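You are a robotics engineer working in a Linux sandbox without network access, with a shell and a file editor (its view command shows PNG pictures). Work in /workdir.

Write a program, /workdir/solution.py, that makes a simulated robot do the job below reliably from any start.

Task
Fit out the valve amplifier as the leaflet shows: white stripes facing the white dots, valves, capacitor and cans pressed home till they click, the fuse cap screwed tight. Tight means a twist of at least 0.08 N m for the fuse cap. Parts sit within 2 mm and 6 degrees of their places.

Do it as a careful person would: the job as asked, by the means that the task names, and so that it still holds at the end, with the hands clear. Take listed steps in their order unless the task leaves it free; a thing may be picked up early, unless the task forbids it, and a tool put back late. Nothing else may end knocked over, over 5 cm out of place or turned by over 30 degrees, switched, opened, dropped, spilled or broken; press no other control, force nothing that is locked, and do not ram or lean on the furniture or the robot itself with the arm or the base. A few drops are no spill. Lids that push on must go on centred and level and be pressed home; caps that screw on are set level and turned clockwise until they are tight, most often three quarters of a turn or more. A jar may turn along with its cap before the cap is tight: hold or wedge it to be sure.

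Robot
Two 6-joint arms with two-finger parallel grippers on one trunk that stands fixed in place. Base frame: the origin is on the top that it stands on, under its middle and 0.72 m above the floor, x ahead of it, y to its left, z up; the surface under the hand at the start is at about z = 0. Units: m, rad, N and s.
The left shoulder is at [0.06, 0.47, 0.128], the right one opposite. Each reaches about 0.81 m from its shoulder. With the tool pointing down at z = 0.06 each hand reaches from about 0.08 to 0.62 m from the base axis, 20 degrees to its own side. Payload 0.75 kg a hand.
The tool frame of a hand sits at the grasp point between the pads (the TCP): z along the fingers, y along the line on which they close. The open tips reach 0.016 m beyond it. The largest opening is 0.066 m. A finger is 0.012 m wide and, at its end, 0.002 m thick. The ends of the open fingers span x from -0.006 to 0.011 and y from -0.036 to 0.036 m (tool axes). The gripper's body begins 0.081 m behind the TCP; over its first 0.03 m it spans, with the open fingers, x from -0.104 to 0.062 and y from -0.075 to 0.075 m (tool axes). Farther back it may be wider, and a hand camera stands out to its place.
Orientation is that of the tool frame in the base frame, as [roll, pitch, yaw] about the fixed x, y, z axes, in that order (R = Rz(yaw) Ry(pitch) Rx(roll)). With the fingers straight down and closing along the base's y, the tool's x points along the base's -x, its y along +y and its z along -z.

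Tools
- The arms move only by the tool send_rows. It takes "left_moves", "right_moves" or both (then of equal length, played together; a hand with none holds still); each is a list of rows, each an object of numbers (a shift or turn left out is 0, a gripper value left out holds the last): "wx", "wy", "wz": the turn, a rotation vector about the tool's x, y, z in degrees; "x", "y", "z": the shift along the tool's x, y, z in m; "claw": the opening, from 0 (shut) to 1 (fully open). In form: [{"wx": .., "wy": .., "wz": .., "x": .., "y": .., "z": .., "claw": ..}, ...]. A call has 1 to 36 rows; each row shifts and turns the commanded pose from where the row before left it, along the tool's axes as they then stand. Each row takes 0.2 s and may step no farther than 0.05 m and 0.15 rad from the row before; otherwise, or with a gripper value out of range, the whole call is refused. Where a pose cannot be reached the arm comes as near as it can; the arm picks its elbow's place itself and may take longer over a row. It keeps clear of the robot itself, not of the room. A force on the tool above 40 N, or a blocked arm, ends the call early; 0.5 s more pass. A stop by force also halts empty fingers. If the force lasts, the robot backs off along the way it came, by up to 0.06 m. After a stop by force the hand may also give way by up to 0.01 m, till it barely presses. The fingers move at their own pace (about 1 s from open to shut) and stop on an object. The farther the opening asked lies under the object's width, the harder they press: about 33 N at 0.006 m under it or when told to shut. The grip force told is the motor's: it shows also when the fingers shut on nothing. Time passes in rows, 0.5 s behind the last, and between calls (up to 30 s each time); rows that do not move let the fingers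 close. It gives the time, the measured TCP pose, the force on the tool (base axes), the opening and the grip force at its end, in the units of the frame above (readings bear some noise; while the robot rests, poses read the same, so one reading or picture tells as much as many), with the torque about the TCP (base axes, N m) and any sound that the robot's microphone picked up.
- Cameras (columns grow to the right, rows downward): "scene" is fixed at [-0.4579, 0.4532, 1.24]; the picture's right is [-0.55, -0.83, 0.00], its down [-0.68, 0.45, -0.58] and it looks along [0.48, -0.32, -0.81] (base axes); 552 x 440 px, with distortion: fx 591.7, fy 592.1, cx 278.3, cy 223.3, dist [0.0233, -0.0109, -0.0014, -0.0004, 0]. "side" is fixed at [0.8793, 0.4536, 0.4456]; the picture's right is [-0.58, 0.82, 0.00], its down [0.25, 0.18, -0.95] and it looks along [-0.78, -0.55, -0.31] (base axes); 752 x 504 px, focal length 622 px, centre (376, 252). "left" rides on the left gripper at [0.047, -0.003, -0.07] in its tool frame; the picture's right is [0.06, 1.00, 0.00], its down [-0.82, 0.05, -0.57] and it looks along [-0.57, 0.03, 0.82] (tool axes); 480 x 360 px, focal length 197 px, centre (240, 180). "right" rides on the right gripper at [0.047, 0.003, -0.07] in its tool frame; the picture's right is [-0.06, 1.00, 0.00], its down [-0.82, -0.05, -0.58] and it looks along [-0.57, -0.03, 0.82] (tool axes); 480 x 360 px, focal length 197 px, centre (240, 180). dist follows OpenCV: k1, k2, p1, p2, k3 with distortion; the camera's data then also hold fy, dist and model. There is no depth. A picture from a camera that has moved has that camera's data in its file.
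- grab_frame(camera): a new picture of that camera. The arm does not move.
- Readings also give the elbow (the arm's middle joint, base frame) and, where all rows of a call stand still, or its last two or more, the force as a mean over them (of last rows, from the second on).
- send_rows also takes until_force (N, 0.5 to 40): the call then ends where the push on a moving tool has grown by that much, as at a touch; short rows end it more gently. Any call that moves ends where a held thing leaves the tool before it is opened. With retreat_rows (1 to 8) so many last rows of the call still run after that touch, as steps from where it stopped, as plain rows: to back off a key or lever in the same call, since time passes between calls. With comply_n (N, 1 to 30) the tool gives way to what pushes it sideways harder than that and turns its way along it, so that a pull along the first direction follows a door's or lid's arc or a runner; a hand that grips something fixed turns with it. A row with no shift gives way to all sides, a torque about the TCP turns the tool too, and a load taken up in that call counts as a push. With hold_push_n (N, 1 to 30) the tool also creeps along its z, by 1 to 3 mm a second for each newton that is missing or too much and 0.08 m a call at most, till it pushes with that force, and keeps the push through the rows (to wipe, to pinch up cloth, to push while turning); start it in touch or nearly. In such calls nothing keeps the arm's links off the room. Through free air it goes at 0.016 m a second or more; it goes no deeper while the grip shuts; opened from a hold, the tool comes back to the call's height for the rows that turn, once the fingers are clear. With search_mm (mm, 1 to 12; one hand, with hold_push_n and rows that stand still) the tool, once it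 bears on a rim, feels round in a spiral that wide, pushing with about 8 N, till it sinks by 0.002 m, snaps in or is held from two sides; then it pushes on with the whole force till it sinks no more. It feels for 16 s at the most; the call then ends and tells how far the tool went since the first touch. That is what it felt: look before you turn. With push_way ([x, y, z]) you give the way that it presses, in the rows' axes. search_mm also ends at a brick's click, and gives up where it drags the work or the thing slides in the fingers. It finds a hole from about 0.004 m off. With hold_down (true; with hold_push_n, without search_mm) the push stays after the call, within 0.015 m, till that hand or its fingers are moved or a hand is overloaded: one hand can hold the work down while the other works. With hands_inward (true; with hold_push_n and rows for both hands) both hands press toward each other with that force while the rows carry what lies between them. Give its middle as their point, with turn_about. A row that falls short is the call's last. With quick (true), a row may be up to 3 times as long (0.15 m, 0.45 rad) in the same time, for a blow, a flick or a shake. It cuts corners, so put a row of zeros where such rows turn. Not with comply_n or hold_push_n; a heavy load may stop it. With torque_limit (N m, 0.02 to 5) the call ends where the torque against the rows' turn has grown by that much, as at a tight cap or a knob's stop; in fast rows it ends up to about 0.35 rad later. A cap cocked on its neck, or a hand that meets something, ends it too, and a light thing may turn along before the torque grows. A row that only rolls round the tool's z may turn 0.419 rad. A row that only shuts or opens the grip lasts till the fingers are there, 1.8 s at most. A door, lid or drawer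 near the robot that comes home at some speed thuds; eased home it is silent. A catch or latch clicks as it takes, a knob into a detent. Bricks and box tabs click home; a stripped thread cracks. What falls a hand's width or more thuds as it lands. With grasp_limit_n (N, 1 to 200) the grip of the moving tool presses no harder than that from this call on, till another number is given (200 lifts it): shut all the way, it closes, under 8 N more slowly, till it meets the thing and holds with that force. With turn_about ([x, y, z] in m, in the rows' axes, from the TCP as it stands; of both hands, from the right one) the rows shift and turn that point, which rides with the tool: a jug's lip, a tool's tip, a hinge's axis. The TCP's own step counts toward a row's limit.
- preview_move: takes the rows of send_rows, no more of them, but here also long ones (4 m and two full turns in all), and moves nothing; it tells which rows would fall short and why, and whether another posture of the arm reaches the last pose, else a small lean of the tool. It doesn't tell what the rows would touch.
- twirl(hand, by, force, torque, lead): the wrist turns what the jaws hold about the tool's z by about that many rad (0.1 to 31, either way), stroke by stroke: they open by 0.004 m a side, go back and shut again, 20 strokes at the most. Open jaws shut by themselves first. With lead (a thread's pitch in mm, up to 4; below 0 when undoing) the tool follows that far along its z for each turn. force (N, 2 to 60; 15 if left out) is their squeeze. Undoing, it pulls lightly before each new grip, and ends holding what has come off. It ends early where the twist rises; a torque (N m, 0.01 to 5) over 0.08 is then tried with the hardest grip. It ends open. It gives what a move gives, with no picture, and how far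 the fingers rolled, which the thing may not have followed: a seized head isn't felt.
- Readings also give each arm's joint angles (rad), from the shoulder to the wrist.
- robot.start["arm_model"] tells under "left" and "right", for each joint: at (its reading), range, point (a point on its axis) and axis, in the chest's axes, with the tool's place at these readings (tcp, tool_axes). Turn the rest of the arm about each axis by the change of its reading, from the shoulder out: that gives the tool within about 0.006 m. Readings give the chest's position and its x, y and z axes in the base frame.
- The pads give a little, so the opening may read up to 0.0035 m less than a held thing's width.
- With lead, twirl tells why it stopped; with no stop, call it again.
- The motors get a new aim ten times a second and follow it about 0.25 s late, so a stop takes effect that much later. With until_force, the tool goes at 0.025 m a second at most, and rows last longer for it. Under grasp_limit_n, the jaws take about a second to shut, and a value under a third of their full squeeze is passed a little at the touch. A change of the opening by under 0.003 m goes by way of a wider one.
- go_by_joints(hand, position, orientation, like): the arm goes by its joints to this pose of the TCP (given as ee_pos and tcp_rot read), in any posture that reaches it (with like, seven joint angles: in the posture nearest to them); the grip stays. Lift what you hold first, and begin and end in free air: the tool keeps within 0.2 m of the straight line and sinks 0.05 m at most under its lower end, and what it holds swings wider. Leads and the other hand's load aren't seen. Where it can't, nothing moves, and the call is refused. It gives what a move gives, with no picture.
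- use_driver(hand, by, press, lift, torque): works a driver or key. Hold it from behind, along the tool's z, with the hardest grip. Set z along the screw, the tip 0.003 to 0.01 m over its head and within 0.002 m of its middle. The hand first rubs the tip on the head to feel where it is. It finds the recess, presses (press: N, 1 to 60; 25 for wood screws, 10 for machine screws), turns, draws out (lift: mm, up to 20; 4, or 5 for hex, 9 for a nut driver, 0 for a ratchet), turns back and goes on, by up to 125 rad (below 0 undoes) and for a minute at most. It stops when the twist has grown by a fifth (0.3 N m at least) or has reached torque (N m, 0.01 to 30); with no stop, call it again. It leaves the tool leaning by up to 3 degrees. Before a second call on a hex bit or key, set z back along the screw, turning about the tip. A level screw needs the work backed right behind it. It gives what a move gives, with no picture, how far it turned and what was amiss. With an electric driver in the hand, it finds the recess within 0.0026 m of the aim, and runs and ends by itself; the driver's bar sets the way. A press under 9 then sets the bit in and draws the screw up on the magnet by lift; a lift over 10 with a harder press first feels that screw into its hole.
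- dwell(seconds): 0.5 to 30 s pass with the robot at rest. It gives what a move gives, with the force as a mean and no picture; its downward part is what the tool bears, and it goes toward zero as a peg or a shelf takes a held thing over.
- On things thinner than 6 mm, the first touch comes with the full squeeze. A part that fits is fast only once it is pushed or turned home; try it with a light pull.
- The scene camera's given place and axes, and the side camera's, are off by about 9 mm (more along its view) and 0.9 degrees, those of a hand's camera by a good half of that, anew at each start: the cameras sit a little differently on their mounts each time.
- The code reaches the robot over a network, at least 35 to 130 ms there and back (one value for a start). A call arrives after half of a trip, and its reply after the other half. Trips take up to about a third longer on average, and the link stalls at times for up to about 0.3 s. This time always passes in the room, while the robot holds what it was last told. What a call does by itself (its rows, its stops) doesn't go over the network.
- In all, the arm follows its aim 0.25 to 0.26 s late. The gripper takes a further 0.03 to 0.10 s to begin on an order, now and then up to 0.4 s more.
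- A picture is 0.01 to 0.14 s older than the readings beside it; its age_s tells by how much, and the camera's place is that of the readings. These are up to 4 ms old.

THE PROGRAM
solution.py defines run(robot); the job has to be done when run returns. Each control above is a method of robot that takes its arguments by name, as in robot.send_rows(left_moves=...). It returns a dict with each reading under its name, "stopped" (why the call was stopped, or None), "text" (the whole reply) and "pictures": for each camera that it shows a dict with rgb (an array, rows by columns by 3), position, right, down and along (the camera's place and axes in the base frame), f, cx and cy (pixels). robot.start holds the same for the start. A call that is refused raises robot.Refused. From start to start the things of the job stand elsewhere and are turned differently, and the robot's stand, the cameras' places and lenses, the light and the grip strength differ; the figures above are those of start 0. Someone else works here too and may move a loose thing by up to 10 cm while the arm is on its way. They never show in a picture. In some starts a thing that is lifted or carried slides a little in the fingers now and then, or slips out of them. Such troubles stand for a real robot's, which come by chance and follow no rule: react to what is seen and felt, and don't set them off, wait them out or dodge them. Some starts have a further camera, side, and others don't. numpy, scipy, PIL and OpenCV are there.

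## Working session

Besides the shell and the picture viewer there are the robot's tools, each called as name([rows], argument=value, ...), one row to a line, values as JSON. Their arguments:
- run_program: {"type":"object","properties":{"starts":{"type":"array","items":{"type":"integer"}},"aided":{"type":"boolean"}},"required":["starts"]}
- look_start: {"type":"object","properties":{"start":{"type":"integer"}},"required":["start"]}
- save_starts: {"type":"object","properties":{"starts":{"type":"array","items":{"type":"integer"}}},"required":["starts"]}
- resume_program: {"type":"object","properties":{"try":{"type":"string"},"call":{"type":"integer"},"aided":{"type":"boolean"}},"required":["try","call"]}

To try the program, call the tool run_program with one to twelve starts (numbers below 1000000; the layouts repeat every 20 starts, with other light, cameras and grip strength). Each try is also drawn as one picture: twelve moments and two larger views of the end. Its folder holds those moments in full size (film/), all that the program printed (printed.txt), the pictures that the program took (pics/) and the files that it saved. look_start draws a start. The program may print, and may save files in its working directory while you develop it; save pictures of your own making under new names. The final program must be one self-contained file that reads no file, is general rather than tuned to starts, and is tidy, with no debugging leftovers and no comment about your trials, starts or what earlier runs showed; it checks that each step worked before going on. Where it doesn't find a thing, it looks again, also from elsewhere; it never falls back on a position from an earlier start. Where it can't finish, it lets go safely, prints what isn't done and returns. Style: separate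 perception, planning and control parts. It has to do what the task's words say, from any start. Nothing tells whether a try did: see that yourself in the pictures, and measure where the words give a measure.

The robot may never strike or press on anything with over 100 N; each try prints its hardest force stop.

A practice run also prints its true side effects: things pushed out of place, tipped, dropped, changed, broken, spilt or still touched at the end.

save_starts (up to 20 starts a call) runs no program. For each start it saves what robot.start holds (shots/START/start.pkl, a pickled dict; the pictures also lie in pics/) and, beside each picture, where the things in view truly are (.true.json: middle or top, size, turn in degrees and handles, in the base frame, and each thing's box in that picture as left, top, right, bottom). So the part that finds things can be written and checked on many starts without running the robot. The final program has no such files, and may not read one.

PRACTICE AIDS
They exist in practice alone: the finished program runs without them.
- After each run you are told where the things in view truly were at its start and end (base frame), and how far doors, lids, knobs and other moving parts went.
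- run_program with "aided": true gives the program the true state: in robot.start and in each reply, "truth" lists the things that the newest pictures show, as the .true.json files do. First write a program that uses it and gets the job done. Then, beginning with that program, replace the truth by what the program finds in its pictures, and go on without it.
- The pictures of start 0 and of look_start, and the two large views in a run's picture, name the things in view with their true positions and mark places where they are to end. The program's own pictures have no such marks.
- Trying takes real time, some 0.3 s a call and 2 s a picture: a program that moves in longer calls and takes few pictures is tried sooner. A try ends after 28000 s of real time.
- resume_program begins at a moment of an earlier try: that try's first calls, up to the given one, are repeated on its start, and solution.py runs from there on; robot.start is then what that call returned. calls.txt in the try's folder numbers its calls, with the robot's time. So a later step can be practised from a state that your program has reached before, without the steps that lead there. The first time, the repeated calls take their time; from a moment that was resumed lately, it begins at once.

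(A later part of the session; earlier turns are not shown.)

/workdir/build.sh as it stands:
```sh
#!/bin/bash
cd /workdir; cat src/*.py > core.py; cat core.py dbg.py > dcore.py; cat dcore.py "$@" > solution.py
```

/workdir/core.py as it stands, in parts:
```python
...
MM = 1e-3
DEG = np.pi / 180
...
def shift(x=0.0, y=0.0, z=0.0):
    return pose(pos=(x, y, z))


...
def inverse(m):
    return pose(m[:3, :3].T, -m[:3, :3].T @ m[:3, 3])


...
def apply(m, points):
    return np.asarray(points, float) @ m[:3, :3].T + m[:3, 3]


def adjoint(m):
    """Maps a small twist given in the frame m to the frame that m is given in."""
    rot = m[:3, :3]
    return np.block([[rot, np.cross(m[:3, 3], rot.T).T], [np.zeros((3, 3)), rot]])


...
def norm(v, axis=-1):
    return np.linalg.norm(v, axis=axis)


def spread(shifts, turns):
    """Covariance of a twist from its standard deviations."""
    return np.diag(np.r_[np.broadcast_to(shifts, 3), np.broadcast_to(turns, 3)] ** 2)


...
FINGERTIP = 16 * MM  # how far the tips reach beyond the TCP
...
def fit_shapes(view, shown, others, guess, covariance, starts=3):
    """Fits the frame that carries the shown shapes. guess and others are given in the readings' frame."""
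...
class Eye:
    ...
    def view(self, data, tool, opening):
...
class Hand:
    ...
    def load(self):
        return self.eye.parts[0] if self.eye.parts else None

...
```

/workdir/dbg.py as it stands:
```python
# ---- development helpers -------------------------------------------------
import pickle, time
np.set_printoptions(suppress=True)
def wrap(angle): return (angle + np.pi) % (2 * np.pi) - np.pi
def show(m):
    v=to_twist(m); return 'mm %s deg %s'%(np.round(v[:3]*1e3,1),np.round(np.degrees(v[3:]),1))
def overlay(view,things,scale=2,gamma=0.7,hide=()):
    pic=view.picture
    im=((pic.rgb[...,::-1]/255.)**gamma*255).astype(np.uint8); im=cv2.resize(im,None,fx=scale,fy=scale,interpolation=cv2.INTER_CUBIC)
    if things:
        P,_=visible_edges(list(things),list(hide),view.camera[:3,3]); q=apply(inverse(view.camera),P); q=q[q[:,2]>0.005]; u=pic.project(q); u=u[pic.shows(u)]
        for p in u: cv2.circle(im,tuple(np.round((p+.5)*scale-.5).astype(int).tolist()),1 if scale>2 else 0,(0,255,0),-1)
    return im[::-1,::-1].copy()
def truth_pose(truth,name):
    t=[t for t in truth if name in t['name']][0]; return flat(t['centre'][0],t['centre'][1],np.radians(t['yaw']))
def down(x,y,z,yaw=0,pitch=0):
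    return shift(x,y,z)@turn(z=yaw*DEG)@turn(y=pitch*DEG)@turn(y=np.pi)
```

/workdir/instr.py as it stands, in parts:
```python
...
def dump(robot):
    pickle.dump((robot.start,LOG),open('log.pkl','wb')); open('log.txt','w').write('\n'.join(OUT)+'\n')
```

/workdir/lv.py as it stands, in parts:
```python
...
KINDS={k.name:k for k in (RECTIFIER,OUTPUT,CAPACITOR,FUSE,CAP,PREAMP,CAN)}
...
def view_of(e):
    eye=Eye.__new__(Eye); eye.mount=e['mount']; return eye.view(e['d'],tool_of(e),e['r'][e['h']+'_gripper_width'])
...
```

```bash
cd /workdir && ./build.sh && cp core.py solution.py && cat > sl1.py <<'EOF'
import sys,glob,collections,time
from lv import *
# evidence of a held part along the tool's z, for slid and unslid pictures
def fit_at(view,kind,where,tool,play=1,starts=3,axial=None):
    lever = adjoint(inverse(where) @ tool @ shift(z=FINGERTIP - 5 * MM))
    cov = spread([play * 1.2 * MM, 0.5 * MM, (axial or play*1.5) * MM], [0.7 * DEG, play * 2 * DEG, 0])
    return fit_shapes(view,[(kind.shape,np.eye(4))],[],where,lever@cov@lever.T,starts)
for run in sys.argv[1:]:
    start,LOG=load(run)
    for k,e in enumerate(LOG):
        if 'slide' in e:
            v=view_of(e); kind=KINDS[e['skind']]; d=e['slide']
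            belief=shift(z=-d*MM)@e['place']
            s='%s %3d %-13s d=%2d w%.1f '%(run[-6:],k,kind.name,d,e['r'][e['h']+'_gripper_width']*1e3)
            t=time.time()
            for h in (0,6,12,18,24):
                f=fit_at(v,kind,v.tool@shift(z=h*MM)@belief,v.tool,axial=2.5)
                z=(inverse(v.tool)@f.pose)[2,3]-belief[2,3]
                s+='| %5.1f %.2f/%3d '%(z*1e3,f.support,f.count)
            print(s,'%.1fs'%(time.time()-t))
EOF
python3 sl1.py 027_start904664 027_start451728 027_start9001
```

```text
904664  12 preamp valve  d= 6 w19.6 |   5.0 0.90/ 27 |   5.5 0.91/ 27 |   6.1 0.87/ 28 |  20.3 0.57/ 37 |  22.1 0.59/ 37  0.5s
904664  13 preamp valve  d= 6 w19.6 |   5.0 0.84/ 27 |   5.6 0.86/ 27 |   6.2 0.81/ 28 |   7.1 0.72/ 28 |  22.3 0.53/ 37  0.5s
904664  19 preamp valve  d=13 w19.7 |   8.1 0.64/ 29 |  11.7 0.80/ 31 |  12.7 0.87/ 31 |  13.4 0.88/ 31 |  14.4 0.74/ 33  0.6s
904664  20 preamp valve  d=13 w19.7 |   9.7 0.55/ 29 |  12.0 0.79/ 30 |  12.8 0.83/ 31 |  13.4 0.86/ 31 |  14.3 0.78/ 31  0.5s
904664  26 preamp valve  d=19 w20.0 |   7.7 0.53/ 30 |  16.3 0.72/ 37 |  17.5 0.79/ 38 |  18.2 0.79/ 38 |  19.0 0.78/ 38  0.5s
904664  27 preamp valve  d=19 w20.0 |   7.6 0.48/ 31 |  16.1 0.68/ 37 |  17.6 0.80/ 37 |  18.3 0.81/ 38 |  18.9 0.83/ 38  0.5s
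904664  33 can           d= 6 w29.7 |   6.0 0.83/ 75 |   6.2 0.83/ 75 |   6.4 0.83/ 75 |   6.6 0.82/ 75 |  17.6 0.44/ 81  0.6s
904664  34 can           d= 6 w29.7 |   6.0 0.88/ 75 |   6.2 0.88/ 75 |   6.4 0.87/ 75 |   6.6 0.86/ 75 |   6.8 0.84/ 75  0.5s
904664  40 can           d=12 w30.4 |  11.3 0.79/ 78 |  11.6 0.80/ 79 |  11.8 0.79/ 80 |  12.1 0.78/ 80 |  12.3 0.76/ 80  0.5s
904664  41 can           d=12 w30.4 |  11.2 0.78/ 79 |  11.5 0.80/ 79 |  11.8 0.81/ 79 |  12.1 0.80/ 80 |  12.4 0.77/ 80  0.5s
904664  47 can           d=18 w30.0 |  16.1 0.77/ 82 |  16.9 0.82/ 82 |  17.3 0.86/ 83 |  17.7 0.85/ 83 |  18.0 0.85/ 83  0.5s
904664  48 can           d=18 w30.0 |  16.2 0.75/ 82 |  17.1 0.82/ 83 |  17.5 0.84/ 83 |  17.9 0.85/ 83 |  18.2 0.83/ 83  0.5s
904664  54 rectifier     d= 8 w35.3 |   7.1 0.78/101 |   7.4 0.79/101 |   7.7 0.78/102 |   7.9 0.78/101 |   8.3 0.74/101  0.7s
904664  55 rectifier     d= 8 w35.3 |   7.2 0.77/101 |   7.4 0.77/101 |   7.7 0.77/101 |   8.0 0.76/101 |   8.3 0.75/102  0.7s
904664  61 rectifier     d=20 w29.6 |  16.7 0.75/ 94 |  17.4 0.79/ 95 |  17.8 0.80/ 95 |  18.3 0.81/ 95 |  19.1 0.80/ 95  0.7s
904664  62 rectifier     d=20 w29.6 |  17.0 0.72/ 94 |  17.7 0.76/ 95 |  18.1 0.78/ 95 |  18.7 0.78/ 95 |  19.5 0.77/ 95  0.6s
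904664  68 output valve  d=10 w28.4 |   8.1 0.79/ 94 |   8.3 0.79/ 94 |   8.8 0.78/ 94 |   9.6 0.77/ 94 |  14.0 0.66/ 95  0.6s
904664  69 output valve  d=10 w28.4 |   8.1 0.81/ 93 |   8.3 0.81/ 94 |   8.9 0.80/ 94 |   9.5 0.80/ 94 |  11.9 0.73/ 95  0.6s
904664  75 output valve  d=22 w28.4 |   2.9 0.51/ 93 |  19.0 0.76/ 93 |  19.5 0.79/ 93 |  20.0 0.79/ 94 |  20.6 0.79/ 95  0.8s
904664  76 output valve  d=22 w28.4 |   0.6 0.42/ 94 |  19.2 0.75/ 93 |  19.6 0.77/ 93 |  20.2 0.76/ 94 |  20.9 0.75/ 96  0.7s
904664  82 capacitor     d= 7 w33.9 |   6.3 0.85/101 |   6.4 0.86/102 |   6.5 0.85/102 |   6.6 0.85/102 |   6.7 0.82/102  0.6s
904664  83 capacitor     d= 7 w33.9 |   6.4 0.88/102 |   6.5 0.88/102 |   6.6 0.88/102 |   6.7 0.88/102 |   6.8 0.87/102  0.6s
904664  89 capacitor     d=18 w33.6 |  16.5 0.71/119 |  17.6 0.87/121 |  17.8 0.87/121 |  17.9 0.87/121 |  18.1 0.87/121  0.7s
904664  90 capacitor     d=18 w33.6 |  17.4 0.88/121 |  17.6 0.90/121 |  17.7 0.91/121 |  17.8 0.90/121 |  18.0 0.90/121  0.7s
904664  96 fuse          d= 0 w4.8 |  -0.4 0.78/ 18 |   2.7 0.77/ 21 |   5.1 0.76/ 22 |   9.4 0.84/ 23 |  22.5 0.44/ 33  0.3s
904664  97 fuse          d= 0 w4.8 |   0.3 0.87/ 15 |   2.8 0.90/ 18 |   4.8 0.92/ 18 |   6.8 0.80/ 19 |  18.5 0.69/ 23  0.4s
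904664 103 fuse          d= 4 w4.9 |   2.9 0.77/ 22 |   5.9 0.79/ 22 |   8.6 0.81/ 22 |  11.3 0.72/ 23 |  15.8 0.70/ 22  0.4s
904664 104 fuse          d= 4 w4.9 |   2.1 0.77/ 19 |   5.2 0.85/ 21 |   8.8 0.82/ 23 |  11.1 0.80/ 22 |  20.8 0.59/ 27  0.4s
904664 110 fuse cap      d= 7 w23.5 |   6.4 0.92/ 34 |   6.9 0.94/ 34 |   7.4 0.93/ 34 |   8.1 0.86/ 34 |  14.7 0.69/ 39  0.5s
904664 111 fuse cap      d= 7 w23.5 |   6.4 0.91/ 34 |   7.0 0.94/ 34 |   7.5 0.92/ 34 |   8.2 0.85/ 34 |  14.4 0.70/ 38  0.4s
451728  12 preamp valve  d= 6 w19.4 |   5.6 0.95/ 26 |   5.9 0.96/ 26 |   6.3 0.90/ 26 |   6.8 0.87/ 26 |  18.6 0.54/ 36  0.5s
451728  13 preamp valve  d= 6 w19.4 |   5.6 0.91/ 26 |   6.0 0.93/ 26 |   6.4 0.91/ 26 |   7.9 0.61/ 27 |  22.7 0.47/ 41  0.5s
451728  19 preamp valve  d=13 w19.5 |   7.4 0.70/ 27 |  11.9 0.89/ 31 |  12.5 0.92/ 31 |  13.0 0.91/ 31 |  13.9 0.80/ 31  0.5s
451728  20 preamp valve  d=13 w19.5 |   9.9 0.63/ 31 |  12.1 0.85/ 31 |  12.6 0.87/ 31 |  13.1 0.87/ 31 |  14.1 0.76/ 32  0.5s
451728  26 preamp valve  d=19 w19.5 |   7.1 0.45/ 29 |  17.1 0.79/ 35 |  18.2 0.85/ 38 |  18.8 0.87/ 39 |  19.5 0.85/ 39  0.5s
451728  27 preamp valve  d=19 w19.5 |   6.5 0.43/ 28 |  17.2 0.84/ 35 |  18.3 0.92/ 38 |  18.8 0.93/ 39 |  19.4 0.91/ 39  0.5s
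451728  33 can           d= 6 w30.2 |   5.9 0.83/ 78 |   6.0 0.84/ 78 |   6.1 0.83/ 78 |   6.3 0.83/ 78 |  16.2 0.44/ 84  0.7s
451728  34 can           d= 6 w30.2 |   5.9 0.86/ 78 |   6.0 0.86/ 78 |   6.2 0.87/ 78 |   6.3 0.87/ 78 |   6.5 0.85/ 78  0.6s
451728  40 can           d=12 w30.0 |  11.8 0.75/ 82 |  12.0 0.76/ 82 |  12.1 0.77/ 82 |  12.3 0.77/ 82 |  12.5 0.76/ 82  0.7s
451728  41 can           d=12 w30.0 |  11.6 0.83/ 82 |  11.8 0.84/ 82 |  12.0 0.85/ 82 |  12.2 0.84/ 82 |  12.5 0.83/ 82  0.6s
451728  47 can           d=18 w28.0 |  17.1 0.75/ 81 |  17.5 0.78/ 82 |  17.8 0.79/ 83 |  18.1 0.79/ 82 |  18.4 0.78/ 82  0.7s
451728  48 can           d=18 w28.0 |  16.2 0.68/ 81 |  17.3 0.82/ 82 |  17.7 0.84/ 82 |  18.0 0.84/ 82 |  18.3 0.84/ 82  0.6s
451728  54 rectifier     d= 8 w35.0 |   7.3 0.73/ 97 |   7.5 0.73/ 97 |   7.9 0.74/ 99 |   8.1 0.73/ 99 |  16.2 0.51/100  0.8s
451728  55 rectifier     d= 8 w35.0 |   7.4 0.77/ 97 |   7.7 0.78/ 97 |   7.9 0.77/ 99 |   8.1 0.76/ 99 |  18.5 0.50/101  0.7s
451728  61 rectifier     d=20 w29.5 |  16.3 0.68/ 92 |  17.2 0.73/ 92 |  17.8 0.75/ 93 |  18.3 0.75/ 94 |  19.1 0.75/ 94  0.9s
451728  62 rectifier     d=20 w29.5 |   2.4 0.41/ 91 |  17.7 0.72/ 93 |  18.1 0.74/ 93 |  18.5 0.74/ 94 |  19.2 0.73/ 94  0.7s
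451728  69 output valve  d=10 w28.7 |   8.7 0.78/ 90 |   9.0 0.78/ 90 |   9.3 0.78/ 90 |  10.8 0.78/ 92 |  11.5 0.74/ 92  0.6s
451728  70 output valve  d=10 w28.7 |   8.7 0.79/ 90 |   9.0 0.78/ 90 |   9.4 0.77/ 90 |  10.9 0.79/ 92 |  11.4 0.76/ 92  0.7s
451728  76 output valve  d=22 w28.5 |   2.7 0.43/ 86 |  19.7 0.75/ 91 |  20.2 0.78/ 91 |  20.6 0.77/ 92 |  21.1 0.75/ 92  0.8s
451728  77 output valve  d=22 w28.5 |   3.1 0.47/ 87 |  19.9 0.70/ 91 |  20.3 0.74/ 92 |  20.7 0.74/ 92 |  21.4 0.73/ 92  0.7s
451728  83 capacitor     d= 7 w33.7 |   6.6 0.88/ 99 |   6.7 0.88/ 99 |   6.8 0.87/100 |   6.9 0.87/100 |  10.0 0.70/103  0.7s
451728  84 capacitor     d= 7 w33.7 |   6.6 0.88/ 99 |   6.7 0.88/ 99 |   6.7 0.88/100 |   6.8 0.87/100 |   6.9 0.86/ 99  0.6s
451728  90 capacitor     d=18 w33.7 |  13.2 0.66/111 |  17.6 0.86/114 |  17.7 0.86/114 |  17.8 0.86/114 |  17.9 0.85/114  0.7s
451728  91 capacitor     d=18 w33.7 |  13.7 0.66/111 |  17.7 0.89/114 |  17.8 0.89/114 |  17.9 0.89/114 |  18.0 0.89/115  0.7s
451728  97 fuse          d= 0 w4.8 |   0.2 0.66/ 25 |   2.6 0.71/ 25 |   4.8 0.70/ 24 |  14.0 0.62/ 26 |  18.3 0.64/ 25  0.4s
451728  98 fuse          d= 0 w4.8 |   0.3 0.79/ 25 |   2.6 0.80/ 25 |   4.5 0.79/ 25 |   8.1 0.67/ 23 |  17.5 0.50/ 27  0.4s
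451728 104 fuse          d= 4 w5.0 |   3.2 0.81/ 24 |   5.5 0.82/ 25 |   7.5 0.85/ 25 |   9.8 0.80/ 24 |  19.1 0.68/ 27  0.4s
451728 105 fuse          d= 4 w5.0 |   3.2 0.68/ 24 |   5.7 0.74/ 25 |   8.0 0.75/ 24 |  10.5 0.71/ 25 |  13.9 0.69/ 25  0.4s
rt9001  12 preamp valve  d= 6 w19.2 |   5.3 0.92/ 25 |   5.8 0.94/ 25 |   6.3 0.91/ 25 |   7.2 0.79/ 25 |  23.2 0.51/ 39  0.5s
rt9001  13 preamp valve  d= 6 w19.2 |   5.6 0.80/ 25 |   6.1 0.83/ 25 |   6.6 0.81/ 25 |   8.3 0.62/ 25 |  21.6 0.51/ 37  0.4s
rt9001  19 preamp valve  d=13 w19.4 |   8.2 0.65/ 28 |  11.6 0.82/ 29 |  12.6 0.87/ 30 |  13.3 0.84/ 30 |  14.9 0.67/ 30  0.4s
rt9001  20 preamp valve  d=13 w19.4 |  10.8 0.69/ 30 |  12.3 0.84/ 30 |  12.9 0.86/ 30 |  13.5 0.83/ 30 |  14.9 0.69/ 30  0.5s
rt9001  26 preamp valve  d=19 w19.3 |   6.9 0.44/ 28 |  16.0 0.58/ 33 |  18.1 0.75/ 34 |  19.0 0.76/ 34 |  19.8 0.75/ 35  0.5s
rt9001  27 preamp valve  d=19 w19.3 |   6.0 0.45/ 27 |  16.4 0.63/ 33 |  18.3 0.69/ 34 |  19.3 0.73/ 34 |  20.5 0.73/ 35  0.4s
rt9001  33 can           d= 6 w30.1 |   5.7 0.79/ 77 |   5.9 0.79/ 77 |   6.1 0.79/ 77 |   6.4 0.78/ 77 |   9.9 0.60/ 79  0.7s
rt9001  34 can           d= 6 w30.1 |   5.9 0.83/ 77 |   6.1 0.82/ 77 |   6.3 0.83/ 77 |   6.4 0.82/ 77 |   6.8 0.76/ 78  0.7s
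rt9001  40 can           d=12 w29.9 |  11.6 0.74/ 82 |  11.9 0.76/ 82 |  12.1 0.76/ 83 |  12.4 0.76/ 83 |  12.7 0.75/ 83  0.7s
rt9001  41 can           d=12 w29.9 |  11.8 0.82/ 82 |  12.1 0.84/ 82 |  12.3 0.84/ 83 |  12.5 0.84/ 83 |  12.8 0.82/ 83  0.5s
rt9001  47 can           d=18 w29.8 |  16.8 0.68/ 84 |  17.3 0.72/ 84 |  17.6 0.75/ 84 |  17.9 0.75/ 84 |  18.1 0.76/ 84  0.6s
rt9001  48 can           d=18 w29.8 |  -0.4 0.41/ 71 |  17.2 0.82/ 84 |  17.5 0.84/ 84 |  17.8 0.84/ 84 |  18.1 0.83/ 84  0.6s
rt9001  54 rectifier     d= 8 w34.9 |   7.4 0.74/100 |   7.7 0.74/100 |   7.9 0.74/ 99 |   8.1 0.73/ 99 |  14.4 0.51/100  0.7s
rt9001  55 rectifier     d= 8 w34.9 |   7.6 0.75/100 |   7.8 0.76/ 99 |   8.0 0.76/ 99 |   8.2 0.75/ 99 |  21.4 0.46/101  0.8s
rt9001  61 rectifier     d=20 w28.9 |  16.7 0.63/ 91 |  18.4 0.72/ 91 |  18.8 0.74/ 92 |  19.1 0.74/ 92 |  19.5 0.73/ 93  0.7s
rt9001  62 rectifier     d=20 w28.9 |  10.4 0.42/ 88 |  18.5 0.70/ 91 |  19.1 0.71/ 92 |  19.5 0.72/ 92 |  19.9 0.72/ 93  0.7s
rt9001  69 output valve  d=10 w28.4 |   8.4 0.76/ 91 |   8.6 0.76/ 91 |   8.8 0.76/ 91 |   9.2 0.76/ 92 |  14.3 0.62/ 94  0.6s
rt9001  70 output valve  d=10 w28.4 |   8.4 0.79/ 91 |   8.6 0.79/ 91 |   8.8 0.78/ 91 |  10.2 0.77/ 94 |  14.1 0.64/ 93  0.7s
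rt9001  76 output valve  d=22 w28.6 |   0.7 0.47/ 96 |  19.8 0.73/ 92 |  20.1 0.74/ 92 |  20.5 0.76/ 92 |  20.8 0.76/ 92  0.7s
rt9001  77 output valve  d=22 w28.6 |  11.3 0.55/ 76 |  19.7 0.72/ 92 |  20.1 0.74/ 92 |  20.4 0.74/ 92 |  20.7 0.73/ 92  0.7s
rt9001  83 capacitor     d= 7 w33.7 |   6.5 0.90/106 |   6.6 0.89/106 |   6.6 0.89/106 |   6.7 0.89/106 |  11.8 0.55/113  0.7s
rt9001  84 capacitor     d= 7 w33.7 |   6.6 0.88/106 |   6.6 0.88/106 |   6.7 0.88/106 |   6.7 0.87/106 |  12.0 0.55/114  0.7s
rt9001  90 capacitor     d=18 w33.8 |  13.1 0.61/110 |  17.7 0.86/118 |  17.9 0.87/118 |  18.0 0.87/118 |  18.1 0.87/118  0.7s
rt9001  91 capacitor     d=18 w33.8 |  13.8 0.63/111 |  17.8 0.86/118 |  17.9 0.86/118 |  18.0 0.86/118 |  18.1 0.86/118  0.7s
rt9001  97 fuse          d= 0 w4.9 |   1.4 0.86/ 21 |   3.5 0.90/ 22 |   5.7 0.82/ 23 |  16.8 0.73/ 32 |  20.0 0.71/ 32  0.5s
rt9001  98 fuse          d= 0 w4.9 |   1.3 0.78/ 23 |   3.6 0.75/ 23 |   7.1 0.69/ 27 |  10.1 0.65/ 27 |  19.6 0.45/ 33  0.5s
rt9001 104 fuse          d= 4 w4.9 |   3.5 0.83/ 21 |   6.3 0.90/ 21 |   8.5 0.90/ 22 |  10.6 0.84/ 23 |  22.2 0.61/ 35  0.5s
rt9001 105 fuse          d= 4 w4.9 |  -1.4 0.64/ 20 |   6.1 0.78/ 21 |   9.9 0.83/ 27 |  12.5 0.85/ 28 |  15.6 0.76/ 29  0.5s
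rt9001 111 fuse cap      d= 7 w23.5 |   6.6 0.83/ 36 |   7.1 0.85/ 36 |   7.9 0.84/ 37 |   8.1 0.79/ 38 |  10.4 0.65/ 39  0.5s
rt9001 112 fuse cap      d= 7 w23.5 |   6.4 0.91/ 36 |   6.9 0.93/ 36 |   7.3 0.90/ 38 |   7.9 0.85/ 38 |   9.1 0.72/ 38  0.5s
```

```bash
cd /workdir && cat > sl2.py <<'EOF'
import sys,glob,collections,time
from lv import *
def fit_from(view,kind,where,play):
    lever = adjoint(inverse(where) @ view.tool @ shift(z=FINGERTIP - 5 * MM))
    cov = spread([play * 1.2 * MM, 0.5 * MM, play*1.5 * MM], [0.7 * DEG, play * 2 * DEG, 0])
    return fit_shapes(view,[(kind.shape,np.eye(4))],[],where,lever@cov@lever.T)
def both(v,kind,where):
    a=fit_from(v,kind,where,1)
    b=fit_from(v,kind,shift(*v.tool[:3,2]*10*MM)@where,4)
    c=fit_from(v,kind,b.pose,1)
    def d(f):
        m=inverse(v.tool); p0,p1=m@where,m@f.pose
        g=(0,0,kind.grip)
        return (apply(p1,g)-apply(p0,g))[2]*1e3, np.degrees(norm(np.cross(p0[:3,2],p1[:3,2]))), f.support, f.count
    return d(a),d(b),d(c)
R=[]
for run in sys.argv[2:]:
    start,LOG=load(run)
    for k,e in enumerate(LOG):
        if 'slide' in e:
            v=view_of(e); kind=KINDS[e['skind']]; d=e['slide']
            R.append((run,k,kind.name,d,'lift',*both(v,kind,v.tool@shift(z=-d*MM)@e['place'])))
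        elif e.get('held') and not run.startswith('027') and e['psupport']>0.45:
            v=view_of(e); kind=KINDS[e['kind']]
            R.append((run,k,kind.name,0,e['tag'],*both(v,kind,e['part'])))
pickle.dump(R,open(sys.argv[1],'wb'))
EOF
(python3 sl2.py sl_a.pkl $(ls runs | grep '^027') $(ls runs | grep '^025' | head -4) &
python3 sl2.py sl_b.pkl $(ls runs | grep '^025' | tail -7) ; wait); ls -la sl_*.pkl
```

```text
-rw-r--r-- 1 agent agent 56144 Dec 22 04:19 sl_a.pkl
-rw-r--r-- 1 agent agent 63628 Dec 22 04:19 sl_b.pkl
```

```bash
cd /workdir && cat > sl3.py <<'EOF'
import pickle,numpy as np,collections
R=pickle.load(open('sl_a.pkl','rb'))+pickle.load(open('sl_b.pkl','rb'))
f=lambda t:'%5.1f %4.1f %.2f/%3d'%t
print('slid')
for r in R:
    if r[4]=='lift' and (abs(r[7][0]-r[3])>2.5 or r[7][2]-r[5][2]<0.12 and abs(r[5][0]-r[3])>2.5): print(r[0][-6:],r[1],'%-12s'%r[2],r[3],*map(f,r[5:]),sep=' | ')
print('normal')
n=collections.Counter(); 
for r in R:
    if r[4]!='lift':
        n[r[2]]+=1
        if (abs(r[7][0])>2.5 or r[7][1]>3) and r[7][2]>r[5][2]+0.03 and r[2]!='fuse': print(r[0][-6:],r[1],'%-12s'%r[2],r[4],*map(f,r[5:]),sep=' | ')
print(n)
for k in n:
    s=np.array([r[5][2] for r in R if r[2]==k and r[4]!='lift']); c=np.array([r[5][3] for r in R if r[2]==k and r[4]!='lift'])
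    print(k,np.round(np.percentile(s,[0,5,25,50]),2),np.percentile(c,[0,5,50,100]))
EOF
python3 sl3.py
```

```text
slid
451728 | 54 | rectifier    | 8 |   5.2  0.8 0.67/ 93 |   7.6  0.1 0.74/ 97 |   7.6  0.1 0.73/ 97
451728 | 97 | fuse         | 0 |   0.2  1.3 0.69/ 25 |  16.1  9.5 0.60/ 39 |  16.1 10.0 0.65/ 39
451728 | 98 | fuse         | 0 |   0.2  0.7 0.78/ 25 |   4.5  0.7 0.82/ 25 |   4.5  0.9 0.84/ 25
451728 | 104 | fuse         | 4 |   1.9  1.5 0.73/ 24 |   6.6  0.2 0.85/ 25 |   6.6  0.3 0.83/ 25
451728 | 105 | fuse         | 4 |   1.7  1.1 0.65/ 23 |   7.4  4.0 0.80/ 24 |   7.4  4.1 0.80/ 25
rt9001 | 97 | fuse         | 0 |   0.8  0.3 0.85/ 21 |   6.0  2.1 0.73/ 23 |   6.1  1.8 0.82/ 24
rt9001 | 98 | fuse         | 0 |   0.8  0.7 0.77/ 24 |   5.8  3.0 0.70/ 25 |   5.7  3.1 0.77/ 28
rt9001 | 104 | fuse         | 4 |   1.8  1.4 0.74/ 21 |   8.8  0.3 0.91/ 22 |   8.8  0.2 0.91/ 22
rt9001 | 105 | fuse         | 4 |  -0.8  0.6 0.67/ 20 |   9.8  3.9 0.85/ 27 |   9.9  3.9 0.87/ 29
904664 | 68 | output valve | 10 |   7.4  1.2 0.73/ 93 |   8.5  0.9 0.79/ 94 |   8.4  1.0 0.80/ 94
904664 | 69 | output valve | 10 |   7.5  1.2 0.75/ 94 |   8.5  0.9 0.82/ 94 |   8.4  1.0 0.82/ 94
904664 | 96 | fuse         | 0 |  -0.2  0.9 0.77/ 19 |   8.1  5.7 0.90/ 22 |   8.1  5.8 0.93/ 23
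904664 | 97 | fuse         | 0 |   0.3  1.6 0.83/ 16 |   5.8  0.1 0.96/ 18 |   5.8  0.1 0.96/ 18
904664 | 103 | fuse         | 4 |   1.5  1.7 0.75/ 21 |   8.6  0.6 0.81/ 22 |   8.6  0.6 0.85/ 22
normal
135222 | 22 | output valve | carry |  -0.2  0.1 0.68/ 89 |   3.0  0.8 0.71/ 93 |   2.9  0.7 0.71/ 93
Counter({'can': 132, 'output valve': 108, 'preamp valve': 99, 'fuse cap': 44, 'rectifier': 42, 'capacitor': 33, 'fuse': 33})
rectifier [0.61 0.63 0.7  0.74] [ 93.    93.25 100.   102.  ]
output valve [0.65 0.69 0.74 0.77] [83.   84.35 90.   95.  ]
capacitor [0.71 0.72 0.77 0.82] [ 89.   90.2  94.  100. ]
fuse [0.48 0.53 0.66 0.79] [15.  15.6 21.  31. ]
fuse cap [0.74 0.85 0.9  0.92] [28. 29. 31. 34.]
preamp valve [0.7  0.72 0.81 0.85] [21. 22. 25. 27.]
can [0.64 0.69 0.78 0.81] [69. 70. 72. 81.]
```

```bash
cd /workdir && cat > sl4.py <<'EOF'
import pickle,numpy as np,collections
R=pickle.load(open('sl_a.pkl','rb'))+pickle.load(open('sl_b.pkl','rb'))
f=lambda t:'%5.1f %4.1f %.2f/%3d'%t
for r in R:
    if r[2]=='fuse' and r[4]!='lift' or r[2]=='preamp valve' and r[4]=='lift': print(r[0][-6:],r[1],'%-12s'%r[2],r[3],r[4],*map(f,r[5:]),sep=' | ')
EOF
python3 sl4.py; python3 lv.py 027_start904664 96 97 103 104 -n -c 2 -s 2 --crop 120 60 360 260
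```

```text
451728 | 12 | preamp valve | 6 | lift |   4.7  0.4 0.80/ 25 |   6.0  0.3 0.96/ 26 |   5.9  0.3 0.96/ 26
451728 | 13 | preamp valve | 6 | lift |   4.3  0.7 0.72/ 25 |   6.0  0.4 0.93/ 26 |   6.0  0.4 0.93/ 26
451728 | 19 | preamp valve | 13 | lift |   2.5  5.4 0.55/ 24 |  12.5  0.2 0.92/ 31 |  12.5  0.2 0.92/ 31
451728 | 20 | preamp valve | 13 | lift |   0.2  0.2 0.49/ 23 |  12.6  0.0 0.88/ 31 |  12.7  0.0 0.86/ 31
451728 | 26 | preamp valve | 19 | lift |   0.2  0.5 0.35/ 22 |  18.6  2.0 0.87/ 38 |  18.8  2.0 0.88/ 39
451728 | 27 | preamp valve | 19 | lift |   2.9  5.4 0.37/ 26 |  18.6  1.7 0.93/ 39 |  18.8  1.7 0.93/ 39
rt9001 | 12 | preamp valve | 6 | lift |   2.8  1.2 0.67/ 24 |   5.8  0.2 0.94/ 25 |   5.8  0.2 0.94/ 25
rt9001 | 13 | preamp valve | 6 | lift |   2.2  1.2 0.56/ 24 |   6.2  0.1 0.83/ 25 |   6.1  0.2 0.83/ 25
rt9001 | 19 | preamp valve | 13 | lift |   2.5  4.4 0.54/ 24 |  12.5  0.2 0.90/ 30 |  12.6  0.2 0.87/ 30
rt9001 | 20 | preamp valve | 13 | lift |   2.4  4.4 0.59/ 24 |  12.9  0.1 0.86/ 30 |  12.9  0.1 0.86/ 30
rt9001 | 26 | preamp valve | 19 | lift |   2.0  2.3 0.36/ 22 |  19.0  1.7 0.77/ 33 |  19.1  1.7 0.77/ 33
rt9001 | 27 | preamp valve | 19 | lift |   3.1  5.2 0.47/ 25 |  19.5  2.1 0.75/ 33 |  19.7  2.2 0.78/ 34
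904664 | 12 | preamp valve | 6 | lift |   4.0  0.3 0.78/ 27 |   5.6  0.1 0.91/ 27 |   5.5  0.2 0.92/ 27
904664 | 13 | preamp valve | 6 | lift |   3.7  0.5 0.69/ 27 |   5.6  0.1 0.86/ 27 |   5.5  0.2 0.86/ 27
904664 | 19 | preamp valve | 13 | lift |   3.0  4.7 0.53/ 23 |  12.8  0.2 0.88/ 31 |  12.9  0.3 0.85/ 31
904664 | 20 | preamp valve | 13 | lift |  -0.4  1.3 0.47/ 25 |  12.9  0.2 0.86/ 31 |  13.0  0.3 0.87/ 31
904664 | 26 | preamp valve | 19 | lift |   4.2  5.4 0.44/ 30 |  18.0  1.2 0.85/ 38 |  18.2  1.4 0.88/ 38
904664 | 27 | preamp valve | 19 | lift |   1.7  2.3 0.44/ 24 |  18.0  0.7 0.82/ 38 |  18.2  1.0 0.84/ 38
135222 | 47 | fuse         | 0 | carry |   0.1  0.2 0.70/ 21 |   6.9  1.7 0.84/ 21 |   7.0  1.7 0.85/ 21
135222 | 48 | fuse         | 0 | insert |   0.2  0.1 0.82/ 21 |   5.5  2.0 0.89/ 21 |   5.5  2.0 0.90/ 21
135222 | 49 | fuse         | 0 | insert |  -0.2  0.9 0.48/ 23 |   8.3  5.5 0.63/ 19 |   8.4  6.0 0.67/ 20
172233 | 37 | fuse         | 0 | carry |   0.2  0.2 0.79/ 23 |   5.9  4.0 0.87/ 25 |   5.9  4.1 0.88/ 25
172233 | 38 | fuse         | 0 | insert |   0.1  0.1 0.93/ 22 |   3.8  1.6 0.93/ 23 |   3.7  1.6 0.93/ 23
172233 | 39 | fuse         | 0 | insert |   0.0  0.4 0.75/ 22 |   6.9  5.8 0.71/ 26 |   6.9  5.9 0.71/ 26
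289559 | 38 | fuse         | 0 | carry |   0.0  0.1 0.86/ 21 |   4.8  1.2 0.83/ 21 |   4.8  1.3 0.84/ 21
289559 | 39 | fuse         | 0 | insert |   0.0  0.6 0.88/ 23 |   3.5  2.0 0.90/ 24 |   3.4  2.0 0.90/ 24
289559 | 40 | fuse         | 0 | insert |   0.2  1.7 0.55/ 22 |  10.0 21.6 0.60/ 22 |   9.6 22.1 0.72/ 22
327675 | 47 | fuse         | 0 | carry |   0.1  0.2 0.81/ 28 |  10.3  0.1 0.60/ 28 |  10.3  0.1 0.65/ 25
327675 | 48 | fuse         | 0 | insert |   0.1  0.4 0.78/ 27 |   5.6  2.1 0.75/ 28 |   5.6  2.2 0.74/ 28
327675 | 49 | fuse         | 0 | insert |   0.2  1.2 0.63/ 25 |  15.2 25.5 0.79/ 21 |  12.9 28.2 0.87/ 30
513117 | 37 | fuse         | 0 | carry |  -0.0  0.2 0.73/ 21 |   8.0  2.3 0.82/ 24 |   8.1  2.4 0.82/ 25
513117 | 38 | fuse         | 0 | insert |   0.2  0.1 0.89/ 21 |   4.2  1.4 0.90/ 23 |   4.1  1.4 0.90/ 23
513117 | 39 | fuse         | 0 | insert |  -0.1  1.2 0.62/ 27 |  10.9  9.1 0.72/ 29 |  11.1  9.5 0.73/ 29
677443 | 37 | fuse         | 0 | carry |   0.0  0.1 0.72/ 16 |   7.7  1.8 0.76/ 18 |   7.8  1.8 0.76/ 17
677443 | 38 | fuse         | 0 | insert |   0.1  0.2 0.79/ 18 |   5.9  3.0 0.87/ 19 |   5.9  3.0 0.88/ 19
677443 | 39 | fuse         | 0 | insert |  -2.8  1.9 0.54/ 15 |   8.1  8.1 0.69/ 16 |   8.1  8.3 0.79/ 16
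694454 | 38 | fuse         | 0 | carry |   0.0  0.1 0.89/ 16 |   6.0  1.3 0.89/ 20 |   5.9  1.3 0.90/ 21
694454 | 39 | fuse         | 0 | insert |   0.1  0.1 0.97/ 16 |   4.6  1.4 0.97/ 19 |   4.4  1.4 0.97/ 19
694454 | 40 | fuse         | 0 | insert |  -0.1  0.8 0.52/ 31 |   4.1  3.5 0.57/ 21 |   3.8  6.1 0.72/ 17
761780 | 37 | fuse         | 0 | carry |   0.2  0.1 0.90/ 20 |   5.2  2.6 0.89/ 19 |   5.1  2.6 0.91/ 19
761780 | 38 | fuse         | 0 | insert |   0.1  0.1 0.94/ 20 |   3.5  1.2 0.92/ 20 |   3.3  1.2 0.92/ 20
761780 | 39 | fuse         | 0 | insert |  -0.1  0.1 0.76/ 20 |   6.0  9.1 0.83/ 17 |   6.0  9.5 0.84/ 16
850896 | 37 | fuse         | 0 | carry |   0.3  0.3 0.80/ 21 |   5.9  2.1 0.82/ 25 |   5.9  2.1 0.84/ 25
850896 | 38 | fuse         | 0 | insert |   0.0  0.3 0.80/ 23 |   6.2  2.6 0.82/ 22 |   6.2  2.6 0.82/ 21
850896 | 39 | fuse         | 0 | insert |  -2.1  0.5 0.66/ 22 |  12.4  3.5 0.55/ 33 |  12.4  3.5 0.55/ 33
904664 | 51 | fuse         | 0 | carry |   0.2  0.3 0.83/ 17 |   6.0  1.5 0.89/ 20 |   6.0  1.5 0.90/ 20
904664 | 52 | fuse         | 0 | insert |   0.1  0.0 0.89/ 18 |   5.1  1.8 0.92/ 20 |   5.0  1.8 0.93/ 20
904664 | 53 | fuse         | 0 | insert |  -1.3  1.6 0.54/ 19 |   0.6  2.1 0.61/ 24 |   0.5  2.3 0.64/ 24
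946338 | 38 | fuse         | 0 | carry |   0.1  0.3 0.82/ 19 |   5.7  1.3 0.82/ 19 |   5.7  1.2 0.88/ 20
946338 | 39 | fuse         | 0 | insert |   0.0  0.1 0.92/ 17 |   3.8  1.4 0.89/ 19 |   3.6  1.3 0.90/ 20
946338 | 40 | fuse         | 0 | insert |  -0.1  2.2 0.60/ 15 |   7.7  1.9 0.78/ 19 |   7.8  2.1 0.84/ 19
```

View /workdir/v/a.png

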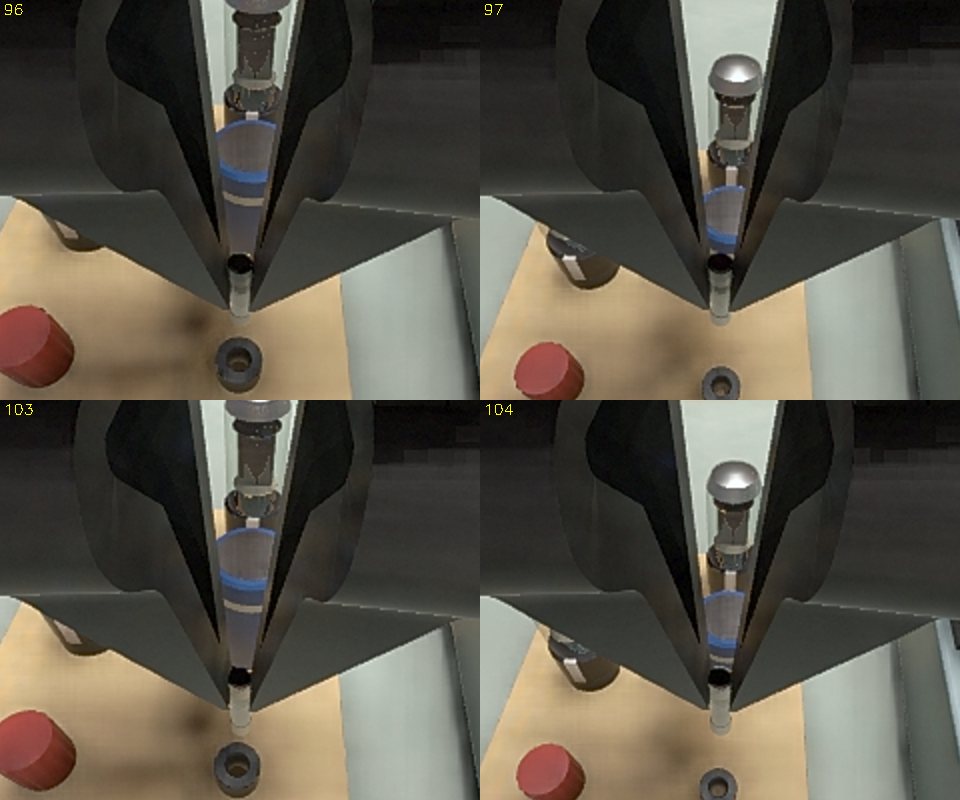

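```bash
cd /workdir && cat > sl2.py <<'EOF'
import sys,glob,collections,time
from lv import *
def fit_from(view,kind,where,slide,swing,x=1.2):
    lever = adjoint(inverse(where) @ view.tool @ shift(z=FINGERTIP - 5 * MM))
    cov = spread([x * MM, 0.5 * MM, slide * MM], [0.7 * DEG, swing * DEG, 0])
    return fit_shapes(view,[(kind.shape,np.eye(4))],[],where,lever@cov@lever.T)
def both(v,kind,where):
    a=fit_from(v,kind,where,1.5,2)
    b=fit_from(v,kind,shift(*v.tool[:3,2]*kind.height/8)@where,kind.height/8*1e3,4)
    c=fit_from(v,kind,where,kind.height/5*1e3,5)
    def d(f):
        m=inverse(v.tool); p0,p1=m@where,m@f.pose
        g=(0,0,kind.grip)
        return (apply(p1,g)-apply(p0,g))[2]*1e3, np.degrees(norm(np.cross(p0[:3,2],p1[:3,2]))), f.support, f.count
    return d(a),d(b),d(c)
R=[]
for run in sys.argv[2:]:
    start,LOG=load(run)
    for k,e in enumerate(LOG):
        if 'slide' in e:
            v=view_of(e); kind=KINDS[e['skind']]; d=e['slide']
            R.append((run,k,kind.name,d,'lift',*both(v,kind,v.tool@shift(z=-d*MM)@e['place'])))
        elif e.get('held') and not run.startswith('027') and e['psupport']>0.45:
            v=view_of(e); kind=KINDS[e['kind']]
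            R.append((run,k,kind.name,0,e['tag'],*both(v,kind,e['part'])))
pickle.dump(R,open(sys.argv[1],'wb'))
EOF
(python3 sl2.py sl_a.pkl $(ls runs | grep '^027') $(ls runs | grep '^025' | head -4) &
python3 sl2.py sl_b.pkl $(ls runs | grep '^025' | tail -7) ; wait)
cat > sl3.py <<'EOF'
import pickle,numpy as np,collections
R=pickle.load(open('sl_a.pkl','rb'))+pickle.load(open('sl_b.pkl','rb'))
f=lambda t:'%5.1f %4.1f %.2f/%3d'%t
for j in 6,7:
  for gate,margin in (0.75,lambda n:3/n),(0.75,lambda n:4/n),(0.8,lambda n:4/n),(0.7,lambda n:4/n):
    bad=[]
    for r in R:
        a,b=r[5],r[j]; c=b if a[2]<gate and b[2]>a[2]+margin(a[3]) else a
        if abs(c[0]-r[3])>2.9 or c[1]>3: bad.append(r)
    print(j,gate,margin(1),len(bad),collections.Counter((r[2],r[4]) for r in bad))
    if gate==0.75 and margin(1)==4:
        for r in bad: print('    ',r[0][-6:],r[1],'%-12s'%r[2],r[3],r[4],*map(f,r[5:]),sep=' | ')
EOF
python3 sl3.py
```

```text
6 0.75 3.0 2 Counter({('fuse', 'lift'): 2})
6 0.75 4.0 2 Counter({('fuse', 'lift'): 2})
     | rt9001 | 105 | fuse         | 4 | lift |  -0.8  0.6 0.67/ 20 |   5.5  0.7 0.77/ 21 |   4.9  5.2 0.84/ 27
     | 904664 | 104 | fuse         | 4 | lift |   0.9  0.8 0.75/ 19 |   4.0  1.5 0.88/ 21 |   3.4  1.7 0.89/ 20
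6 0.8 4.0 2 Counter({('fuse', 'lift'): 2})
6 0.7 4.0 3 Counter({('fuse', 'lift'): 2, ('fuse cap', 'lift'): 1})
7 0.75 3.0 7 Counter({('capacitor', 'lift'): 3, ('fuse', 'lift'): 2, ('fuse', 'insert'): 2})
7 0.75 4.0 6 Counter({('capacitor', 'lift'): 3, ('fuse', 'lift'): 2, ('fuse', 'insert'): 1})
     | 451728 | 90 | capacitor    | 18 | lift |   0.5  0.7 0.37/ 94 |  17.8  0.2 0.86/114 |  14.2  0.6 0.64/111
     | rt9001 | 90 | capacitor    | 18 | lift |   1.9  1.1 0.38/ 93 |  17.9  0.3 0.87/118 |  15.1  0.6 0.64/114
     | rt9001 | 91 | capacitor    | 18 | lift |   3.5  0.2 0.34/ 97 |  18.0  0.2 0.86/118 |  14.6  0.7 0.61/113
     | rt9001 | 105 | fuse         | 4 | lift |  -0.8  0.6 0.67/ 20 |   5.5  0.7 0.77/ 21 |   4.9  5.2 0.84/ 27
     | 904664 | 104 | fuse         | 4 | lift |   0.9  0.8 0.75/ 19 |   4.0  1.5 0.88/ 21 |   3.4  1.7 0.89/ 20
     | 694454 | 40 | fuse         | 0 | insert |  -0.1  0.8 0.52/ 31 |   4.6  1.0 0.53/ 36 |   4.3 19.1 0.81/ 30
7 0.8 4.0 6 Counter({('capacitor', 'lift'): 3, ('fuse', 'lift'): 2, ('fuse', 'insert'): 1})
7 0.7 4.0 7 Counter({('capacitor', 'lift'): 3, ('fuse', 'lift'): 2, ('fuse cap', 'lift'): 1, ('fuse', 'insert'): 1})
```

```bash
cd /workdir && grep -H "Setback" runs/02[3-6]*/printed.txt | cut -c1-200
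```

```text
runs/023_start318990/printed.txt:Setback: the capacitor isn't where it was.
runs/023_start451728/printed.txt:Setback: stopped in row 1 (left hand): the held thing left the tool; the commanded pose is now the measured one.
runs/023_start614321/printed.txt:Setback: the capacitor doesn't sit in the fingers as it did.
runs/023_start614321/printed.txt:Setback: the capacitor doesn't sit in the fingers as it did.
runs/023_start940584/printed.txt:Setback: the fuse cap isn't where it was.
runs/025_start172233/printed.txt:Setback: the fuse cap isn't where it was.
runs/025_start327675/printed.txt:Setback: the can isn't where it was.
runs/025_start904664/printed.txt:Setback: stopped in row 8 (right hand): the held thing left the tool; the commanded pose is now the measured one.
```

```bash
cd /workdir && ls runs/023_start614321/pics | head -80 | tr '\n' ' '; cat mp.py; grep -n "" runs/023_start614321/calls.txt | sed -n 1,3p; grep -n "grab_frame" runs/023_start614321/calls.txt | sed -n 28,48p | cut -c1-100
```

```text
000_left.json 000_left.png 000_right.json 000_right.png 000_scene.json 000_scene.png 000_side.json 000_side.png 005_right.json 005_right.png 008_right.json 008_right.png 012_right.json 012_right.png 014_right.json 014_right.png 017_right.json 017_right.png 022_left.json 022_left.png 026_left.json 026_left.png 029_left.json 029_left.png 032_left.json 032_left.png 035_left.json 035_left.png 038_left.json 038_left.png 043_left.json 043_left.png 055_left.json 055_left.png 058_left.json 058_left.png 069_left.json 069_left.png 074_left.json 074_left.png 078_left.json 078_left.png 087_left.json 087_left.png 093_left.json 093_left.png 110_left.json 110_left.png 115_left.json 115_left.png 118_left.json 118_left.png 125_left.json 125_left.png 129_left.json 129_left.png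 144_left.json 144_left.png 150_right.json 150_right.png 155_right.json 155_right.png 164_right.json 164_right.png 168_right.json 168_right.png 176_right.json 176_right.png 182_left.json 182_left.png 185_left.json 185_left.png 192_left.json 192_left.png 196_left.json 196_left.png 202_left.json 202_left.png 206_left.json 206_left.png # montage of a run's own pictures: python3 mp.py RUN cols scale n1 n2 ...
import sys,glob,cv2,numpy as np
run,c,s=sys.argv[1],int(sys.argv[2]),float(sys.argv[3]); ims=[]
for n in sys.argv[4:]:
    f=glob.glob(f'runs/{run}/pics/{int(n):03d}_*.png')[0]; im=cv2.imread(f)[::-1,::-1]
    im=((im/255.)**0.75*255).astype(np.uint8); im=cv2.resize(im,None,fx=s,fy=s,interpolation=cv2.INTER_AREA if s<1 else cv2.INTER_CUBIC); cv2.putText(im,n,(3,14),0,0.5,(0,255,255),1); ims.append(im)
while len(ims)%c: ims.append(ims[0]*0)
cv2.imwrite('v/a.png',np.vstack([np.hstack(ims[i:i+c]) for i in range(0,len(ims),c)]))
1:1 2.8 s send_rows
2:2 5.0 s send_rows
3:3 5.8 s send_rows
139:139 237.3 s grab_frame
142:142 242.4 s grab_frame
150:150 251.3 s grab_frame
155:155 262.1 s grab_frame
158:158 266.4 s grab_frame
164:164 276.1 s grab_frame
168:168 281.3 s grab_frame
173:173 289.9 s grab_frame
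177:177 296.3 s grab_frame
179:179 300.4 s grab_frame
183:183 307.2 s grab_frame
187:187 312.8 s grab_frame
197:197 326.2 s grab_frame
200:200 331.5 s grab_frame
212:212 344.8 s grab_frame
216:216 354.6 s grab_frame
219:219 358.4 s grab_frame
224:224 366.0 s grab_frame
227:227 370.8 s grab_frame
239:239 384.6 s grab_frame
242:242 390.4 s grab_frame
```

```bash
cd /workdir && ls runs/023_start614321/pics/*.png | xargs -n1 basename | sed -n 38,60p | tr '\n' ' '; python3 mp.py 023_start614321 3 0.8 $(ls runs/023_start614321/pics/*.png | xargs -n1 basename | sed -n 39,47p | cut -c1-3)
```

```text
196_left.png 202_left.png 206_left.png 209_left.png 213_left.png 217_left.png 228_left.png 231_left.png 244_left.png 249_left.png 252_left.png 257_left.png 260_left.png 273_left.png 276_left.png 279_left.png 282_left.png 288_left.png 291_left.png 299_left.png 306_left.png 310_left.png 319_left.png 
```

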